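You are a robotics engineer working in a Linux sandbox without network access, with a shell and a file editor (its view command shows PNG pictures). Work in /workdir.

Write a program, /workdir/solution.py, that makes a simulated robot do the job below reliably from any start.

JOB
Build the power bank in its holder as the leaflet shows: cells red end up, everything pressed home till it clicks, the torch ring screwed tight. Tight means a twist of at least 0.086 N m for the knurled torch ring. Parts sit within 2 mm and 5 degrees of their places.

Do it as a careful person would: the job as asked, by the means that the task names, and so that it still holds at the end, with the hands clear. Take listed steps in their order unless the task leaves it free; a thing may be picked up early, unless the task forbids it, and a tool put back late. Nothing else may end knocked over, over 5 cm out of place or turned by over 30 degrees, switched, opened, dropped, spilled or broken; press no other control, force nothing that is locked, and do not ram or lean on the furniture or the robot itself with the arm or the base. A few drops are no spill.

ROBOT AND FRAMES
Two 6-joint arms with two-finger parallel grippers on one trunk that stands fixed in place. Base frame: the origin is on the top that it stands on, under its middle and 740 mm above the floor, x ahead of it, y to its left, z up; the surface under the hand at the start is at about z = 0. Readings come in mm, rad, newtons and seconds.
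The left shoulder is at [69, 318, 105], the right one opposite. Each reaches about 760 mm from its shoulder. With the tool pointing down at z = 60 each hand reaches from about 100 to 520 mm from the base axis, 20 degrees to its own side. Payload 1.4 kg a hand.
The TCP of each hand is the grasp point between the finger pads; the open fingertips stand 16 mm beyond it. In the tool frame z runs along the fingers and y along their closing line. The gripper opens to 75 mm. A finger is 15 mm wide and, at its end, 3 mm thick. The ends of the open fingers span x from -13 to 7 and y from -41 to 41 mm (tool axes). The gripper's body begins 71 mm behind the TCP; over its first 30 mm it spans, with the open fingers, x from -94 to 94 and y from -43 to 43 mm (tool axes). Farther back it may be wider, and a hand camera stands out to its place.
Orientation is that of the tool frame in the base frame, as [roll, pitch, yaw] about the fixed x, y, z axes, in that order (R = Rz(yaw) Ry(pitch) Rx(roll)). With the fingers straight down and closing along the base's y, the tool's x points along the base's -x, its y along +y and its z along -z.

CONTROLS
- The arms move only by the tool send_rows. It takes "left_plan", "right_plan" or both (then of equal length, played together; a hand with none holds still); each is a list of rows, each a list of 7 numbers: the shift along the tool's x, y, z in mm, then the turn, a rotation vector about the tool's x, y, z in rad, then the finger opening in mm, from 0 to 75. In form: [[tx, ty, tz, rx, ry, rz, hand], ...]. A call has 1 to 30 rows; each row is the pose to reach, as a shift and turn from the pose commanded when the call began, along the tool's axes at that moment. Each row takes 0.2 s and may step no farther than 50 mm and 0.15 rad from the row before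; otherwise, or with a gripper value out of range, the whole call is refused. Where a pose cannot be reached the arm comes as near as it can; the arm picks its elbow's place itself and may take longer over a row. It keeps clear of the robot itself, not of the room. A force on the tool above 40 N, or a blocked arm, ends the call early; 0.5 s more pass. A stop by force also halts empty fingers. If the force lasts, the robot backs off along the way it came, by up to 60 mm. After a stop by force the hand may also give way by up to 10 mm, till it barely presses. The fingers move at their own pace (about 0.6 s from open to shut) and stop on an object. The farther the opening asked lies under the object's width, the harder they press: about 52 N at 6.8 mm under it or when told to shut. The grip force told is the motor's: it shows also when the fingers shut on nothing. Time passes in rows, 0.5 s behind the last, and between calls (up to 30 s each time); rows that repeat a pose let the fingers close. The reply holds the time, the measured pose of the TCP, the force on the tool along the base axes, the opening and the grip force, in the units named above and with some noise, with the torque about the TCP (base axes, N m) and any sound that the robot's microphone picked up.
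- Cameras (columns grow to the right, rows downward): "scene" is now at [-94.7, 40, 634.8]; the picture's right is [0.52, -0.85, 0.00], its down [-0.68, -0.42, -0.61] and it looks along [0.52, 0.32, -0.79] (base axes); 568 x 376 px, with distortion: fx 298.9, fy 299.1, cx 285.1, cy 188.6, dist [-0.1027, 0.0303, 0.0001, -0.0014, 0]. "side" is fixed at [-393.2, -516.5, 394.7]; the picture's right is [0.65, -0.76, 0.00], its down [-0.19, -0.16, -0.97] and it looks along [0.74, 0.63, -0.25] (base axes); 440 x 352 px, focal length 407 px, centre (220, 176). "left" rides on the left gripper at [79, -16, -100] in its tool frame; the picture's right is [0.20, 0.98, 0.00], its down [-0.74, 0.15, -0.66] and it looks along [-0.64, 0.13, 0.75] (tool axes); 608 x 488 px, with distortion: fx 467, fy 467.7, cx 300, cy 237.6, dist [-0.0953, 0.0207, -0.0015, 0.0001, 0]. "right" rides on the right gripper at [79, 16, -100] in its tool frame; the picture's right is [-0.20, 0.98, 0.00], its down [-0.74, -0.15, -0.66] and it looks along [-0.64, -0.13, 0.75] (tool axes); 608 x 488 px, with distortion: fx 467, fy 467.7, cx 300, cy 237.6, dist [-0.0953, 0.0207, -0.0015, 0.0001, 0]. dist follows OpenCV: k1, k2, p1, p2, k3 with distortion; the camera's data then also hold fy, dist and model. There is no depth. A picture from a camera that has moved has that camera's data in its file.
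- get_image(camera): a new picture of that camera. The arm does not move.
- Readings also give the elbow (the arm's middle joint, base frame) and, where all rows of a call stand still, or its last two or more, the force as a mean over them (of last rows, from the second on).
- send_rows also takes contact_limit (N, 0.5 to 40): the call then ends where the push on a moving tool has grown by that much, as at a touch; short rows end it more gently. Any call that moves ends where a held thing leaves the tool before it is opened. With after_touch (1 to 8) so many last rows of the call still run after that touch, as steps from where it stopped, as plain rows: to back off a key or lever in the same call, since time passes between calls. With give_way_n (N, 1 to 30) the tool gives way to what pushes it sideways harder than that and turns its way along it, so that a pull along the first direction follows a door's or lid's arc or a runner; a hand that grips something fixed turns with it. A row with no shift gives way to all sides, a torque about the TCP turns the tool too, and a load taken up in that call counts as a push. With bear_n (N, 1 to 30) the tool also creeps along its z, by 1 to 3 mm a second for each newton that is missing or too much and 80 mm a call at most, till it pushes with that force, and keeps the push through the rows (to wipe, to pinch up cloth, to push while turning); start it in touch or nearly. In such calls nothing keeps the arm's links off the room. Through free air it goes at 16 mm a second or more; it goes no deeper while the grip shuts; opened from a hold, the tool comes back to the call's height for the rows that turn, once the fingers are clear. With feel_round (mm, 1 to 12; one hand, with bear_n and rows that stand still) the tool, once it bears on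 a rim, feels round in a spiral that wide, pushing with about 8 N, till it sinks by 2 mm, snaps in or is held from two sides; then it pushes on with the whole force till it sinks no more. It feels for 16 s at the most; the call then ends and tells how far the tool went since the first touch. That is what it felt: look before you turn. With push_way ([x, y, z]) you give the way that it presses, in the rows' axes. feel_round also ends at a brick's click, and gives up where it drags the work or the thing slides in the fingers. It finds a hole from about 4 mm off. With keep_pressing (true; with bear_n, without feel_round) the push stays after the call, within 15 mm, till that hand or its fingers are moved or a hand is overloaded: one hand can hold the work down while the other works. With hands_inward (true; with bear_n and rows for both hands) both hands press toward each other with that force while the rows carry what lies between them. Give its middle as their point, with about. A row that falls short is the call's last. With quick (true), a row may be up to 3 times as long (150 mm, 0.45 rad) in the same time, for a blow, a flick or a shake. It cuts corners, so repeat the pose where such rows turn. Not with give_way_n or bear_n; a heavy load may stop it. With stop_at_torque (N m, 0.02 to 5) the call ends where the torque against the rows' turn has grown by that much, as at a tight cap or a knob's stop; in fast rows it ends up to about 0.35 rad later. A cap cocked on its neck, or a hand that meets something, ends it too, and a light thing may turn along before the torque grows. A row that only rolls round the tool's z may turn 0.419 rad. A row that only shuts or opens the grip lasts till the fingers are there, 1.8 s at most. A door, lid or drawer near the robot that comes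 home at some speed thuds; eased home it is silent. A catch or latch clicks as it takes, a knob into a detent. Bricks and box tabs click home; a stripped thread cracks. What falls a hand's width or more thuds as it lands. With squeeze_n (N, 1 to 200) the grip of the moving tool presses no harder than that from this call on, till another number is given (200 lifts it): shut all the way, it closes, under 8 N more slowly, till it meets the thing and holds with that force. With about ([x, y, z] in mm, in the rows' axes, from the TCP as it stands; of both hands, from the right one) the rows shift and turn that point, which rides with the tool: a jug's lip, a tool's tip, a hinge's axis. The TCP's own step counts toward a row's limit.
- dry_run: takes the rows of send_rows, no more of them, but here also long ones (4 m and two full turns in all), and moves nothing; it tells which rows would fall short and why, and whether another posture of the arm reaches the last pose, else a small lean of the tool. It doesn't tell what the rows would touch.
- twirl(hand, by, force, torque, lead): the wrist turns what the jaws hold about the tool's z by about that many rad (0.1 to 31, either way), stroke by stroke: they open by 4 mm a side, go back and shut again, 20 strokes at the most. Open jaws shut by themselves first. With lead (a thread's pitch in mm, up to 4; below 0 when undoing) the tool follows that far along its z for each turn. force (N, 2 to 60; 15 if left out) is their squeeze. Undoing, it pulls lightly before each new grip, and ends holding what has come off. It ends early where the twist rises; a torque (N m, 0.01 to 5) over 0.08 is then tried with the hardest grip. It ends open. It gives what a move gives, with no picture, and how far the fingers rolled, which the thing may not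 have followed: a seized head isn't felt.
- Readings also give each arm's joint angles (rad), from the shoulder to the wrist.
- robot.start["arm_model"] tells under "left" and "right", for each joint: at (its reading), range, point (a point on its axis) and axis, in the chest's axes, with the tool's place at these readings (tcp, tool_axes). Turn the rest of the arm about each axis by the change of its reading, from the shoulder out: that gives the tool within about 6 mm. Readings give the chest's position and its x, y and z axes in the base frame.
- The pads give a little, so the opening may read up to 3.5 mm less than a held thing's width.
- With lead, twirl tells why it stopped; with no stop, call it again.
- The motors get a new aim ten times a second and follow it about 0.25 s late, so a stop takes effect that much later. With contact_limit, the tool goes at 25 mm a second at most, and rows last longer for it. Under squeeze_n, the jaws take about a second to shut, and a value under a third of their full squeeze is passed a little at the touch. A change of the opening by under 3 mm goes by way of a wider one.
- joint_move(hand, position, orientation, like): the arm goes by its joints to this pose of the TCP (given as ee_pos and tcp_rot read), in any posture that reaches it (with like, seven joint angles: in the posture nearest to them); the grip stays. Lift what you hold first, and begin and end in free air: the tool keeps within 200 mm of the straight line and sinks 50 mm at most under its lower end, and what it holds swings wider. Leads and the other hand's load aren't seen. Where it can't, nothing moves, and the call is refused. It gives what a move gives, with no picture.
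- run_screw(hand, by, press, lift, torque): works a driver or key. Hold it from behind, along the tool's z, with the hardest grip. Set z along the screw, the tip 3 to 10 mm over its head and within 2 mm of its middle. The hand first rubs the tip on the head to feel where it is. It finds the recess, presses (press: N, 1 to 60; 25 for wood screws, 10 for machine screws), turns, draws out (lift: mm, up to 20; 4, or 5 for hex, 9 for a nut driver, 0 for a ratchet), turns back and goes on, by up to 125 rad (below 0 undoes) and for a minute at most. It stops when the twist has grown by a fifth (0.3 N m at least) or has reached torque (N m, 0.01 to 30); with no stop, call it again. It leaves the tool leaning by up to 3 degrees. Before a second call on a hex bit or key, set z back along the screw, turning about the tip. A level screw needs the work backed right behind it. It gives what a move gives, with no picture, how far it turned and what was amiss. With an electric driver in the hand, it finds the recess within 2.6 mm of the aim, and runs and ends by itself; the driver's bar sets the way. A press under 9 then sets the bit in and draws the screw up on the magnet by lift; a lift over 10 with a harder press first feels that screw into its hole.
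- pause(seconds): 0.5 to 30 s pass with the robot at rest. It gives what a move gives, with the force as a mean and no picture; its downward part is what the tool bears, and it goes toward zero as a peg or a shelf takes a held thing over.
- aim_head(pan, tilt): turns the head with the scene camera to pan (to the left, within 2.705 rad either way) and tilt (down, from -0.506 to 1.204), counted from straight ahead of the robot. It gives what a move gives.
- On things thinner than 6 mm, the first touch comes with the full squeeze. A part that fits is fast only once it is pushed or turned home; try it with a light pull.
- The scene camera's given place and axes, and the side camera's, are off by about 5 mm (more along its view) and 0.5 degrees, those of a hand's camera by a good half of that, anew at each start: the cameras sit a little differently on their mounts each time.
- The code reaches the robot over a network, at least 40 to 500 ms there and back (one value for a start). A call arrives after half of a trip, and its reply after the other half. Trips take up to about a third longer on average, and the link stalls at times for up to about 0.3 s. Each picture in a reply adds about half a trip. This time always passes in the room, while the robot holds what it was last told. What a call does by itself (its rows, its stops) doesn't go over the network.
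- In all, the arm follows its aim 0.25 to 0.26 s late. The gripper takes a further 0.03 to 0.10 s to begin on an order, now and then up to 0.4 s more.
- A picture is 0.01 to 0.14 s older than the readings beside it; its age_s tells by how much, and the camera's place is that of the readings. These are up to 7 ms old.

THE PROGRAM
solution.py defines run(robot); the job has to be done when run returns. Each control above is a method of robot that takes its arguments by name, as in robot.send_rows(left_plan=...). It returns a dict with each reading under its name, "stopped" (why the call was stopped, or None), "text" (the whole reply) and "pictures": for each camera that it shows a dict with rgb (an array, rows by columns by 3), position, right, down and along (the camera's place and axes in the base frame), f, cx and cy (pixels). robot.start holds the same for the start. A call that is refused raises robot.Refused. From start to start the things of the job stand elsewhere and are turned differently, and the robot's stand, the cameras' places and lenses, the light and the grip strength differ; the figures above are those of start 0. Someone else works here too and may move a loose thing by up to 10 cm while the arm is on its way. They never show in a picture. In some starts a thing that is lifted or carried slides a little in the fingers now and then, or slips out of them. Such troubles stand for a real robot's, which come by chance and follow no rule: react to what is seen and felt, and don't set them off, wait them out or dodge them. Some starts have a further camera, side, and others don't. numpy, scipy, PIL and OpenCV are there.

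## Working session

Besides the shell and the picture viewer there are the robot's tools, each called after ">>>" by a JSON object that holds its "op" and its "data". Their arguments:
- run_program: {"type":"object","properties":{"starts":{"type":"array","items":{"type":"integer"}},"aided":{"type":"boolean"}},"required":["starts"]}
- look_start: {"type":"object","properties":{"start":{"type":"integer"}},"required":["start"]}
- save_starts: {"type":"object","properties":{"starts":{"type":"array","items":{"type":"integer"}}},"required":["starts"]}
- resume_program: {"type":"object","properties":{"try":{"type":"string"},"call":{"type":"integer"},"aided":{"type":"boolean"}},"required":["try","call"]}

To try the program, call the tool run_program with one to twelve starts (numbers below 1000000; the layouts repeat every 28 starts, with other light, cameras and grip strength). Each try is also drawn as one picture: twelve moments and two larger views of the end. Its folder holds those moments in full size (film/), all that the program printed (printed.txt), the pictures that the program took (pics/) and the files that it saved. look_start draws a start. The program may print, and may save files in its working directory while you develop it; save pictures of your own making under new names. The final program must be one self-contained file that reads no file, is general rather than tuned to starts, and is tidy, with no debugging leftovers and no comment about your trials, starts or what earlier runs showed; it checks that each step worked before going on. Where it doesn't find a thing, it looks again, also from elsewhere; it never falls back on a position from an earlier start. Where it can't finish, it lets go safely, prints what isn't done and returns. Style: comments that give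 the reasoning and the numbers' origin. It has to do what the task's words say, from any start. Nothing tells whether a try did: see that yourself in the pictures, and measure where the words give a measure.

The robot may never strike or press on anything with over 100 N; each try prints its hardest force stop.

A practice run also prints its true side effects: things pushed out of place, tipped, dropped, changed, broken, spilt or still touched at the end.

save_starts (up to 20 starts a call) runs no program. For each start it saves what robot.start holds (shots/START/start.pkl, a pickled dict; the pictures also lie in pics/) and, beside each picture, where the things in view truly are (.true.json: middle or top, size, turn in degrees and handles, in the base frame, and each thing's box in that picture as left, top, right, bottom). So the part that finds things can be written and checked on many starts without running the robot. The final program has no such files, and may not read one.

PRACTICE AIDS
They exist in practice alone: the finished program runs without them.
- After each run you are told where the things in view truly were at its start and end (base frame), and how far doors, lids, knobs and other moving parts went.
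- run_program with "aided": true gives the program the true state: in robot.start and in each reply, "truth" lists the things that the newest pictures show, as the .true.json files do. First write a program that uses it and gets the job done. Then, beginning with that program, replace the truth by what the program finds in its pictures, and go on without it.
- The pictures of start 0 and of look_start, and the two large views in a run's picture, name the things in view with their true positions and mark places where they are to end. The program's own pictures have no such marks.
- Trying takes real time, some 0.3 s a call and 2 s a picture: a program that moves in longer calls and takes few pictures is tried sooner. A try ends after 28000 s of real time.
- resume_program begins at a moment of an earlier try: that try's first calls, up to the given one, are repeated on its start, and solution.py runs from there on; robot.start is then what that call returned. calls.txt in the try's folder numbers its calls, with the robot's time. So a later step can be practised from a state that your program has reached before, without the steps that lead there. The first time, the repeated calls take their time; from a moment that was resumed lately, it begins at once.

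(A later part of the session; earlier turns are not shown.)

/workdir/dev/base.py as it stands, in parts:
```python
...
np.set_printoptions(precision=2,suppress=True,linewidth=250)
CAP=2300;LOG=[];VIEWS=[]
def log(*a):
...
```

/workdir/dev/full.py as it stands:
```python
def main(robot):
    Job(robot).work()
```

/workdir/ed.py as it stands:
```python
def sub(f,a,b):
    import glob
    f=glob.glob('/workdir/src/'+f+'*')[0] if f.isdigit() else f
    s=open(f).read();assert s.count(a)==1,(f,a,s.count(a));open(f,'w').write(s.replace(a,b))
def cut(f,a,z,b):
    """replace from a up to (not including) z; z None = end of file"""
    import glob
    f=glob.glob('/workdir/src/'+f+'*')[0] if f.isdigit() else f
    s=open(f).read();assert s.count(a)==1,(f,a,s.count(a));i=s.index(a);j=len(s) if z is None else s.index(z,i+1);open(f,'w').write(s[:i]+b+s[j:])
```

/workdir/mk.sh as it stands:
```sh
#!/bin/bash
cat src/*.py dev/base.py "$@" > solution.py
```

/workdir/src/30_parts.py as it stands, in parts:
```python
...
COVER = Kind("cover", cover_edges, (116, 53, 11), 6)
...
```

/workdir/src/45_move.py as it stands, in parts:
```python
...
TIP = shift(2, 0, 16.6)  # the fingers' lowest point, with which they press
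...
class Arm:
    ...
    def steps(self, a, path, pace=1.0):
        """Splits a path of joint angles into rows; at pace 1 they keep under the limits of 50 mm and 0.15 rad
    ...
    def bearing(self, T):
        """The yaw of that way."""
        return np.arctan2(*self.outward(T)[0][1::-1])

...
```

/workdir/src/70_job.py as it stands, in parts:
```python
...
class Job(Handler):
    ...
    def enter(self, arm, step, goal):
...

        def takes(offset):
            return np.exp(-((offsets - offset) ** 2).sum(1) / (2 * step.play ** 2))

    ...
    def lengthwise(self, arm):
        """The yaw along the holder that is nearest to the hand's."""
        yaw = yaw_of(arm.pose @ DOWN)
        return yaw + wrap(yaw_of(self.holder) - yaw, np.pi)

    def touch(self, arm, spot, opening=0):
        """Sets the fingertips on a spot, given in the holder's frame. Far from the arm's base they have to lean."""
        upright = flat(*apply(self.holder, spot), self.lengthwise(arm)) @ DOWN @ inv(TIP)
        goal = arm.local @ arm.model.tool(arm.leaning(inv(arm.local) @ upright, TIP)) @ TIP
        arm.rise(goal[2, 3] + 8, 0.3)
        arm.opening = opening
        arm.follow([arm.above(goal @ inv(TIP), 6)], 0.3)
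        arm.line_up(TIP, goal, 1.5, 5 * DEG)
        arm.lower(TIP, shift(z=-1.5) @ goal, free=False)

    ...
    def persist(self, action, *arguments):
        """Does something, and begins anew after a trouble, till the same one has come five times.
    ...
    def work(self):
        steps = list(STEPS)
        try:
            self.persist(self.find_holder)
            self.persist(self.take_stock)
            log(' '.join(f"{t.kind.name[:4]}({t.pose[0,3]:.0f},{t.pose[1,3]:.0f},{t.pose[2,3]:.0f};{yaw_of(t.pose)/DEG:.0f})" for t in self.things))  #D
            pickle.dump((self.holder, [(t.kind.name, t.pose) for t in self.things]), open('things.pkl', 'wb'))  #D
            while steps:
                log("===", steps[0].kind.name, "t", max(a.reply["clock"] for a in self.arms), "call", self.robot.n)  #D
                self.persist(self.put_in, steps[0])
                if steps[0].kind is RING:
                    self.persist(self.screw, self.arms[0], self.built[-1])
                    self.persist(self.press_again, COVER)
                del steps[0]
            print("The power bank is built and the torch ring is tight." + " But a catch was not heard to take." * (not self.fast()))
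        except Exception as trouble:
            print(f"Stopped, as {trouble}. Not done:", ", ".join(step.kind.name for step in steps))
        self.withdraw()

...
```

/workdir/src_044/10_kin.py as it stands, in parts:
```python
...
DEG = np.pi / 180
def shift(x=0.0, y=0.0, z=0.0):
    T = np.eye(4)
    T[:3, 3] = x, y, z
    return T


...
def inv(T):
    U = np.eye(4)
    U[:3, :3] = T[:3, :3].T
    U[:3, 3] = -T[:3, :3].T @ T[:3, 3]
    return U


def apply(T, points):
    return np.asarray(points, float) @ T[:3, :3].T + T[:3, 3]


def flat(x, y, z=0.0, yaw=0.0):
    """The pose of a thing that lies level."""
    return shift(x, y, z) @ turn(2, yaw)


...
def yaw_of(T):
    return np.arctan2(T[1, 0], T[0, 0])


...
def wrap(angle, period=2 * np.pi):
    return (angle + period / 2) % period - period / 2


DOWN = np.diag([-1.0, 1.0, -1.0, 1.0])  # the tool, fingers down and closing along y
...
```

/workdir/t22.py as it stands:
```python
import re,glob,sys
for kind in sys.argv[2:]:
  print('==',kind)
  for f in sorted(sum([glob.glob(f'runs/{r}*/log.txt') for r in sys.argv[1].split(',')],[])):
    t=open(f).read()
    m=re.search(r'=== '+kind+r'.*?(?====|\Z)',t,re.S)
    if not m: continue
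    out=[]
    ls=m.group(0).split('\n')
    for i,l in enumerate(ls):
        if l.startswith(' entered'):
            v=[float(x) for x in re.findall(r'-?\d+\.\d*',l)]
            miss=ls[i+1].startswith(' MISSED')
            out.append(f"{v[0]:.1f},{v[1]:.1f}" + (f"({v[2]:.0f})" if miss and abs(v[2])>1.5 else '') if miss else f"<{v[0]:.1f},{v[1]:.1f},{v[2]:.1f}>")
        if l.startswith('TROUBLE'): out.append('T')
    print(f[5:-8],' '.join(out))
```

```bash
cd /workdir && sed 's/(f"({v\[2\]:.0f})" if miss and abs(v\[2\])>1.5 else .*) if miss/f"({v[2]:.1f})" if miss/' t22.py > t23.py; python t23.py 040,041,042,043,044,045 torch | cut -c1-400; grep -n "=== torch" -A75 runs/045_start79/log.txt | cut -c1-150
```

```text
== torch
044_start57 -0.5,-0.3(-0.7) 0.6,-0.3(0.2) -0.0,0.8(-0.0) -0.3,-0.2(-0.5) 1.6,0.3(0.1) -1.2,0.2(-0.7) 0.8,0.7(0.4) <-0.7,-0.4,-2.5>
044_start67 -0.0,-0.1(0.3) -0.4,-0.5(0.7) -0.5,-0.1(0.2) 0.4,-0.3(0.2) 0.4,0.6(0.1) -1.9,-0.7(-0.0) 0.8,-0.6(0.3) -1.2,0.7(0.2) 0.9,0.3(0.7) 1.4,-0.3(0.9) -1.0,0.6(0.3) -0.5,1.1(0.3) T 0.1,-0.3(0.3) -0.3,-0.3(0.4) 0.3,-0.2(0.5) <-0.3,0.4,-2.5>
044_start70 -0.8,-0.5(-1.0) -0.6,-0.5(-0.7) <0.6,0.3,-3.3>
044_start73 <-0.8,0.9,-3.1>
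044_start74 <-0.1,0.1,-2.1>
044_start76 -0.3,-0.5(-0.5) -0.0,0.6(-0.3) 0.2,-0.6(-0.3) 0.5,0.1(-0.7) -1.0,-0.1(-0.3) 1.1,0.9(-0.3) 1.0,0.3(0.1) -1.8,0.9(0.1) 0.7,-0.5(-0.2) <-1.2,-1.2,-2.3>
044_start77 <-0.6,0.8,-3.4>
044_start83 <-0.1,-0.3,-1.7>
045_start23 0.6,-0.6(-0.4) <0.9,-0.4,-2.1> T T T T T
045_start58 <0.1,-0.4,-2.2>
045_start64 T -0.1,-0.1(0.2) -0.4,-0.5(0.5) 0.2,0.2(0.5) -0.9,-0.3(0.0) 0.9,-0.5(0.6) -0.7,0.5(0.6) 1.0,0.1(0.4) -2.3,-0.5(0.1) -0.1,0.6(0.7) <-0.1,-1.0,-2.0>
045_start76 -0.2,0.7(-0.8) -0.4,-0.6(-0.8) 0.4,-0.6(-0.3) 0.9,0.3(-0.5) -1.1,-0.4(-0.5) -0.9,0.8(-0.2) 1.3,-0.2(-0.2) 0.4,1.0(-0.8) -2.0,0.2(-0.2) -0.3,-1.3(-0.5) 1.8,0.2(-0.4) 1.1,-0.9(-0.4) T <-0.9,-0.0,-2.7>
045_start79 0.3,-0.1(-0.2) -0.4,-0.4(-0.5) 0.9,0.2(-1.1) -0.5,0.1(-0.5) 1.8,-1.2(-0.5) -0.6,0.1(-0.7) 1.6,0.2(-0.6) 0.3,-1.8(-0.3) 1.2,0.9(-0.6) -1.4,-0.2(-1.0) -1.1,1.7(-0.6) 0.2,-1.1(-0.7) T 0.5,0.7(0.4) 0.4,0.2(0.5) <-1.8,-0.5,-2.3> T T T T T
292:=== torch ring t 900.0 call 563
293- inspect True [526.51 -75.28  -3.04  -0.2    1.09   0.02] moved [-0.36 -0.79 -1.15] things 10
294- grip 4.9 right [  3.88   0.     5.1    0.   -20.     0.  ] 48.0 q [ 26.43  49.97 -33.59 -36.63  -4.28 -14.25]
295- close 0.82 59 [ 0.2   0.08  2.01 -0.09 -0.62  0.  ]
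296- lined 1 [-0.75 -0.    0.13]
297- lined 1 [-0.66  0.12  0.1 ]
298- at [-0.62 -0.11  0.14  0.42  0.03 -0.05]
299- held 0.93 56 [-0.73 -0.06  0.22  0.04 -0.5   0.02] 30.9
300- held 0.95 57 [ 0.17  0.01 -0.17  0.2  -0.04  0.07] 30.9
301- fix 0.91 75 [ 0.31  0.14 -0.79  0.22 -0.14 -0.01] sd [0.2  0.13 0.15]
302- held 0.93 55 [-0.66  0.1   0.51  0.01  0.32 -0.02] 30.9
303- fix 0.94 49 [-1.21  1.34  0.32 -0.    0.18  0.09] sd [0.26 0.11 0.14]
304- lined 2 [-0.04  0.43 -0.07]
305- entered [ 0.32 -0.13 -0.21  0.49  0.2   0.11] False
306- MISSED
307- held 0.92 54 [-0.09  0.06  0.1   0.11 -0.09  0.02] 30.9
308- fix 0.94 48 [-0.35 -1.2   0.26 -0.07 -0.05 -0.15] sd [0.28 0.11 0.13]
309- lined 1 [-0.37 -0.13  0.06]
310- entered [-0.42 -0.39 -0.51 -0.4  -0.04 -0.1 ] False
311- MISSED
312- held 0.95 56 [ 0.02  0.01 -0.01  0.05 -0.02  0.02] 30.9
313- fix 0.98 58 [ 0.47 -1.37  0.45 -0.08 -0.45 -0.14] sd [0.21 0.1  0.12]
314- lined 1 [ 0.09  0.3  -0.3 ]
315- entered [ 0.87  0.17 -1.08  0.    0.19  0.18] False
316- MISSED
317- held 0.93 55 [-0.05 -0.02  0.03 -0.16  0.02 -0.05] 30.9
318- fix 0.98 59 [ 1.01  1.78 -0.16  0.09 -0.08  0.19] sd [0.2  0.1  0.12]
319- lined 1 [0.18 0.37 0.37]
320- entered [-0.47  0.1  -0.54  0.4   0.03 -0.34] False
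321- MISSED
322- held 0.95 56 [ 0.01  0.02  0.    0.1  -0.01  0.03] 30.9
323- fix 1.0 54 [-0.11 -1.18  0.02 -0.06 -0.07 -0.04] sd [0.2  0.11 0.12]
324- lined 1 [-0.3  -0.3  -0.09]
325- entered [ 1.75 -1.23 -0.45 -0.59 -0.01  0.11] False
326- MISSED
327- held 0.93 55 [-0.01 -0.05 -0.03 -0.15  0.08 -0.04] 30.9
328- fix 0.94 59 [-0.2   0.68 -0.02  0.08  0.02  0.03] sd [0.19 0.1  0.11]
329- lined 1 [-0.15 -0.08 -0.04]
330- entered [-0.63  0.1  -0.66 -0.11  0.    0.06] False
331- MISSED
332- held 0.92 54 [ 0.01 -0.02 -0.02 -0.01  0.05  0.  ] 30.9
333- fix 1.0 48 [ 0.09 -0.1   0.14 -0.03  0.02  0.03] sd [0.23 0.12 0.12]
334- lined 1 [0.15 0.45 0.39]
335- entered [ 1.62  0.25 -0.64  0.02  0.58 -0.4 ] False
336- MISSED
337- held 0.92 54 [-0.08  0.07  0.07  0.07  0.08  0.01] 30.9
338- fix 0.98 50 [ 0.19 -0.26 -0.37  0.02 -0.01 -0.02] sd [0.24 0.11 0.12]
339- lined 2 [-0.5   0.11  0.1 ]
340- entered [ 0.35 -1.79 -0.34 -0.07  0.33 -0.13] False
341- MISSED
342- held 0.92 54 [ 0.1  -0.05 -0.09 -0.01  0.03  0.01] 30.8
343- fix 0.98 52 [-0.28  0.01  0.17  0.02 -0.02 -0.07] sd [0.21 0.11 0.12]
344- lined 1 [ 0.22 -0.42 -0.18]
345- entered [ 1.17  0.94 -0.55 -0.38 -0.13  0.07] False
346- MISSED
347- held 0.92 54 [-0.04  0.    0.05 -0.03 -0.08 -0.01] 30.8
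348- fix 1.0 52 [ 0.98 -0.19  0.03 -0.04 -0.07  0.06] sd [0.24 0.11 0.13]
349- lined 4 [-0.08 -0.3   0.36]
350- entered [-1.41 -0.2  -1.01  0.15 -0.2  -0.23] False
351- MISSED
352- held 0.93 55 [-0.03 -0.    0.05 -0.07 -0.02 -0.02] 30.8
353- fix 1.0 54 [-0.85 -0.74  0.15 -0.04  0.04 -0.11] sd [0.21 0.11 0.12]
354- lined 1 [0.14 0.3  0.13]
355- entered [-1.14  1.67 -0.6   0.01  0.37 -0.06] False
356- MISSED
357- held 0.86 51 [ 0.1   0.02 -0.13  0.15  0.06  0.04] 30.8
358- fix 1.0 52 [ 0.28  1.35 -0.13  0.06  0.08  0.15] sd [0.22 0.11 0.12]
359- lined 3 [-0.15 -0.55  0.06]
360- entered [ 0.16 -1.14 -0.65  0.57 -0.45  0.01] False
361- MISSED
362-TROUBLE the torch ring does not go in [('persist', 2334), ('put_in', 2446), ('put_in', 2245), ('set_in', 2425), ('set_in', 2204), ('enter', 2108)]
363- held 0.97 57 [ 0.25 -0.15 -0.2  -0.32 -0.05 -0.08] 30.8
364-  down [-0.33 -0.7   1.06]
365-  down [1.9  1.43 3.41]
366-  down [2.24 1.03 5.66]
367- put down [ 1.89 -2.74 -0.32 -0.73 -0.79 -0.18] [415.32  49.48   0.     0.     0.    90.  ] []
```

```bash
cd /workdir && grep -n "ring\|RING\|reflector" src/30_parts.py; grep -n "def ring" -A14 src/30_parts.py;  grep -n "def cover" -A16 src/30_parts.py; grep -n "def fix" -A32 src/55_bench.py; grep -n "def work_edges" -A26 src/55_bench.py
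```

```text
108:def reflector_edges(eye):
119:def seated_reflector_edges(eye):
124:def ring_edges(eye):
163:        self.offsets = around(1.4, int(edges is reflector_edges))  # where fits begin: the two sides of a thin rim look alike
182:REFLECTOR = Kind("reflector", reflector_edges, (20, 20, 10), 4.5)
183:RING = Kind("torch ring", ring_edges, (32, 32, 12), 3.5)
185:KINDS = (BLUE_PLATE, ORANGE_SPACER, RED_PLATE, BOARD, SLEEVE, GREY_SPACER, COVER, RACK, CELL, LYING_CELL, RING, REFLECTOR)
124:def ring_edges(eye):
125-    toward = np.arctan2(eye[1], eye[0])
126-    return np.vstack([circle(0, 0, 12, 15.7, 1.5 * RED, 24, toward + np.pi, 3.0), circle(0, 0, 0, 15.7, 1.5 * RED, 20, toward, 2.4),
127-                      circle(0, 0, 12, 8.8, -1.5 * RED, 20, toward, 3.4)] + can_sides(eye, 15.7, 1, 11, 1.5 * RED, 4))
128-
129-
130-def cell_top_edges(eye):
131-    """The white disc in its thin green rim, whose colour is lost from afar."""
132-    return circle(0, 0, 64, 7.42, -2.5 * GREEN + BRIGHT * (np.linalg.norm(eye) > 280), 32)
133-
134-
135-def cell_edges(eye):
136-    """The top and the red band. The glossy sides mirror the room, so they only serve to tell a cell from afar."""
137-    toward, edges = np.arctan2(eye[1], eye[0]), [cell_top_edges(eye)]
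138-    if np.hypot(*eye[:2]) > 9 + 0.25 * (eye[2] - 64):
102:def cover_edges(eye):
103-    """The outline, the windows for the sockets and the neck's bore."""
104-    windows = [edge for x in (-40.1, 40.1) for edge in rectangle(x, 0, 10.6, 8.5, 15.9, ANY, 3)]
105-    return np.vstack(box_outline(eye, 116, 52.75, 6.6, 10.6, 5, ANY) + windows + [circle(0, 0, 18, 10.06, -3 * BRIGHT, 32)])
106-
107-
108-def reflector_edges(eye):
109-    """Both sides of the rim; the rest mirrors the room. From afar the rim is bright, and the lens blurs it to some 3 pixels.
110-    Near by it may mirror the dark hand, and the hole for the lamp shows through it."""
111-    if np.linalg.norm(eye) > 190:
112-        half = max(0.7, np.linalg.norm(eye) / 330)
113-        return np.vstack([circle(0, 0, 10, 9.32 + half, 4 * BRIGHT, 32), circle(0, 0, 10, 9.32 - half, -4 * BRIGHT, 32)])
114-    hole = circle(0, 0, 2, 2.9, ANY, 16)
115-    mouth = hole[:, :2] + (eye[:2] - hole[:, :2]) * 8 / (eye[2] - 2)
116-    return np.vstack([circle(0, 0, 10, 9.85, ANY, 32), circle(0, 0, 10, 8.8, ANY, 32), hole[np.hypot(*mouth.T) < 8.6]])
117-
118-
176:    def fixtures(self):
177-        """What stands in the room: the robot, the leaflet on its stand behind the holder, and the walls at their nearest."""
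178-        x, y = self.holder[:2, 3]
179-        return [*ROBOT, (shift(x + 270, y + 35) @ turn(1, 0.2) @ shift(200), (400, 490, 900)),
180-                (shift(x + 620, y), (400, 3000, 900)), (shift(x, y + 750), (3000, 400, 900))]
181-
182-    def holder_boxes(self):
183-        return [(self.holder, (150, 80, 15)), (self.holder, (117, 54, self.stack))]
184-
185-    def obstacles(self, *ignored):
186-        return self.fixtures() + self.holder_boxes() + self.tray + [thing.box for thing in self.things if thing not in ignored]
187-
188-    @staticmethod
189-    def clearance(points, boxes):
190-        """The least distance of the points from the boxes; below 0 inside one."""
191-        least = np.inf
192-        for pose, size in boxes:
193-            out = abs(apply(inv(pose), points) - (0, 0, size[2] / 2))
194-            out = np.c_[np.hypot(*out.T[:2]), out[:, 2]] - np.array(size[1:]) / 2 if size[0] == size[1] else out - np.array(size) / 2
195-            least = min(least, (np.linalg.norm(np.maximum(out, 0), axis=1) + np.minimum(out.max(1), 0)).min())
196-        return least
197-
198-    def zone(self):
199-        """Points all over the stretch of table on which the job's parts may lie."""
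200-        x, y = self.holder[:2, 3]
201-        points = np.array([(a, b, 30.0) for a in np.arange(-20, x + 330, 25) for b in np.arange(y - 420, y + 360, 25)])
202-        return points[np.min([np.linalg.norm(points[:, :2] - base[:2], axis=1) for base in [*ARM_BASE.values(), (0, 0)]], 0) > 70]
203-
204-    def wanted(self, kind):
205-        return kind.count - sum(thing.kind is kind for thing in self.built)
206-
207-    def known(self, kind, least=0.0):
208-        """The surest things of a kind, as many as the job still has."""
--
278:    def fix(self, arm, picture, edges=None):
279-        """Corrects the arm's pose by a picture of the work, or of just these edges of it."""
280-        prior = self.calibration.prior(arm.model, arm.q)[1] / 4 if arm.sure is None else arm.sure
281-        guess = inv(picture.pose) @ self.holder
282-        fit = best_fit(picture, edges or self.work_edges, guess, prior, (4, 10))
283-        keep(arm, picture, "fix", fit=fit.pose, built=[(t.kind.name, t.pose) for t in self.built])  #D
284-        log(" fix", round(fit.share, 2), fit.count, vec(inv(guess) @ fit.pose), "sd", np.sqrt(np.diag(np.linalg.inv(fit.info + prior)))[:3])  #D
285-        if fit.count > 8 and fit.share > 0.45 + 3 / fit.count:
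286-            if arm.sure is None and fit.count > 20:
287-                self.calibration.holder_views.append((arm.model, arm.q, fit))
288-                self.calibration.solve(1)
289-            arm.local = self.holder @ inv(arm.model.tool(arm.q) @ arm.model.mount @ fit.pose)
290-            arm.sure = np.linalg.inv(np.linalg.inv(prior + fit.info) + self.calibration.expect(arm.model, arm.q)[2])
291-            picture.pose = arm.pose @ arm.model.mount
46:    def work_edges(self, eye):
47-        """The edges of the holder and of the large parts in it, less what they hide of each other."""
48-        owners = [(None, holder_edges(eye))]
49-        for thing in self.built:
50-            if thing.merit and thing.kind in (GREY_SPACER, ORANGE_SPACER, SLEEVE, COVER):
51-                owners.append((thing, moved(thing.pose, thing.kind.edges, eye)))
52-        return np.vstack([edges[~self.behind(eye, edges[:, :3], [thing.box for thing in self.built if thing is not owner])]
53-                          for owner, edges in owners])
54-
55-    @staticmethod
56-    def behind(eye, points, boxes):
57-        """Which points these boxes hide from the eye."""
58-        found = np.zeros(len(points), bool)
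59-        for pose, size in boxes:
60-            found |= hidden(apply(inv(pose), eye), apply(inv(pose), points), np.multiply(size, (-0.5, -0.5, 0)), np.multiply(size, (0.5, 0.5, 1)))
61-        return found
62-
63-    def park(self):
64-        if self.busy:
65-            self.busy.travel(PARKED, self.ceiling)
66-        self.busy = None
67-
68-    def use(self, arm):
69-        """One arm works at a time."""
70-        if arm is not self.busy:
71-            self.park()
72-        self.busy = arm
```

```bash
cd /workdir && python t22.py 044,045 reflector cover | cut -c1-250
```

```text
== reflector
044_start57 -0.7,-0.5 <0.1,-0.5,-3.3>
044_start67 <0.2,-0.1,-3.9>
044_start70 <0.2,-0.3,-4.2>
044_start73 <0.1,-0.3,-4.3>
044_start74 <-0.7,0.1,-3.6>
044_start76 <0.3,-0.6,-2.6>
044_start77 -0.7,0.4 <0.7,-0.2,-3.8>
044_start83 <-0.3,-0.2,-2.7>
045_start23 <0.6,-0.7,-3.3>
045_start58 -0.3,-0.4 <0.4,0.5,-4.2>
045_start64 <0.2,0.5,-3.7>
045_start76 -0.3,0.1 <0.5,-0.5,-3.8>
045_start79 <-0.2,-0.3,-3.8>
== cover
044_start57 -0.6,0.1 -0.5,2.3 <0.4,-0.5,-2.2>
044_start67 <-0.5,-0.8,-2.6>
044_start70 <0.1,-0.9,-2.5>
044_start73 <-0.1,0.1,-2.4>
044_start74 <-0.6,0.2,-2.7>
044_start76 <-0.1,0.1,-2.5>
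044_start77 <-0.5,-0.1,-2.9>
044_start83 0.2,0.4 <-0.3,-0.4,-2.6>
045_start23 <-0.6,0.1,-2.9> T
045_start58 -0.5,0.2 <0.2,0.6,-3.1> T
045_start64 -0.2,-1.0 <0.4,0.3,-3.4> T
045_start76 <0.5,-0.1,-4.2> T
045_start79 T 0.6,0.1 <0.1,0.4,-2.6> T
```

```bash
cd /workdir && cat > e1.py <<'E'
from ed import *
sub('70','''        """The yaw along the holder that is nearest to the hand's."""
        yaw = yaw_of(arm.pose @ DOWN)
        return yaw + wrap(yaw_of(self.holder) - yaw, np.pi)
''','''        """The yaw along the holder that is nearest to the hand's, unless the wrist cannot turn so far."""
        yaw = yaw_of(arm.pose @ DOWN)
        yaw += wrap(yaw_of(self.holder) - yaw, np.pi)
        return yaw + np.pi * (abs(wrap(yaw - arm.bearing(self.holder))) > 122 * DEG)
''')
sub('70','''        upright = flat(*apply(self.holder, spot), self.lengthwise(arm)) @ DOWN @ inv(TIP)
''','''        ahead = arm.bearing(self.holder @ shift(*spot))
        yaw = ahead + np.clip(wrap(self.lengthwise(arm) - ahead), -112 * DEG, 112 * DEG)
        upright = flat(*apply(self.holder, spot), yaw) @ DOWN @ inv(TIP)
''')
sub('70','''        def takes(offset):
            return np.exp(''','''        def takes(offset):  # a tight fit may be missed even with the right aim, as the arm's play adds half a millimetre
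            return min(1, step.play ** 2) * np.exp(''')
sub('70','''                    self.persist(self.press_again, COVER)
                del steps[0]
''','''                del steps[0]
            self.persist(self.press_again, COVER)
''')
sub('70','''", ".join(step.kind.name for step in steps))''','''", ".join(step.kind.name for step in steps) or "a last press on the cover")''')
sub('70','''                    raise

    def work''','''                    raise
                print(f"Trying again, as {trouble}.")

    def work''')
E
python e1.py; sed -i 's/CAP=2300/CAP=3200/' dev/base.py; grep -h "TROUBLE the arm was stopped" runs/044*/log.txt | cut -c1-200 | sort | uniq -c; ./mk.sh dev/full.py; python -c "import solution"
```

```text
      1 TROUBLE the arm was stopped: right hand out of reach, approached as far as the arm can [('persist', 2265), ('put_in', 2165), ('fetch', 1976), ('make_way', 1932), ('shift_aside', 1887), ('take', 1871),
      1 TROUBLE the arm was stopped: stopped in row 21 (left hand): the held thing left the tool; the commanded pose is now the measured one [('persist', 2265), ('put_in', 2168), ('set_in', 2142), ('sink_besi
      1 TROUBLE the arm was stopped: stopped in row 6 (left hand): the held thing left the tool; the commanded pose is now the measured one [('persist', 2265), ('put_in', 2165), ('fetch', 1966), ('stand_up', 
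      1 TROUBLE the arm was stopped: stopped in row 7 (left hand): the held thing left the tool; the commanded pose is now the measured one [('persist', 2265), ('put_in', 2165), ('fetch', 1972), ('take', 1875
      2 TROUBLE the arm was stopped: stopped in row 7 (right hand): the held thing left the tool; the commanded pose is now the measured one [('persist', 2265), ('put_in', 2165), ('fetch', 1972), ('take', 187
      1 TROUBLE the arm was stopped: stopped in row 9 (left hand): the held thing left the tool; the commanded pose is now the measured one [('persist', 2265), ('put_in', 2168), ('set_in', 2142), ('sink_besid
```

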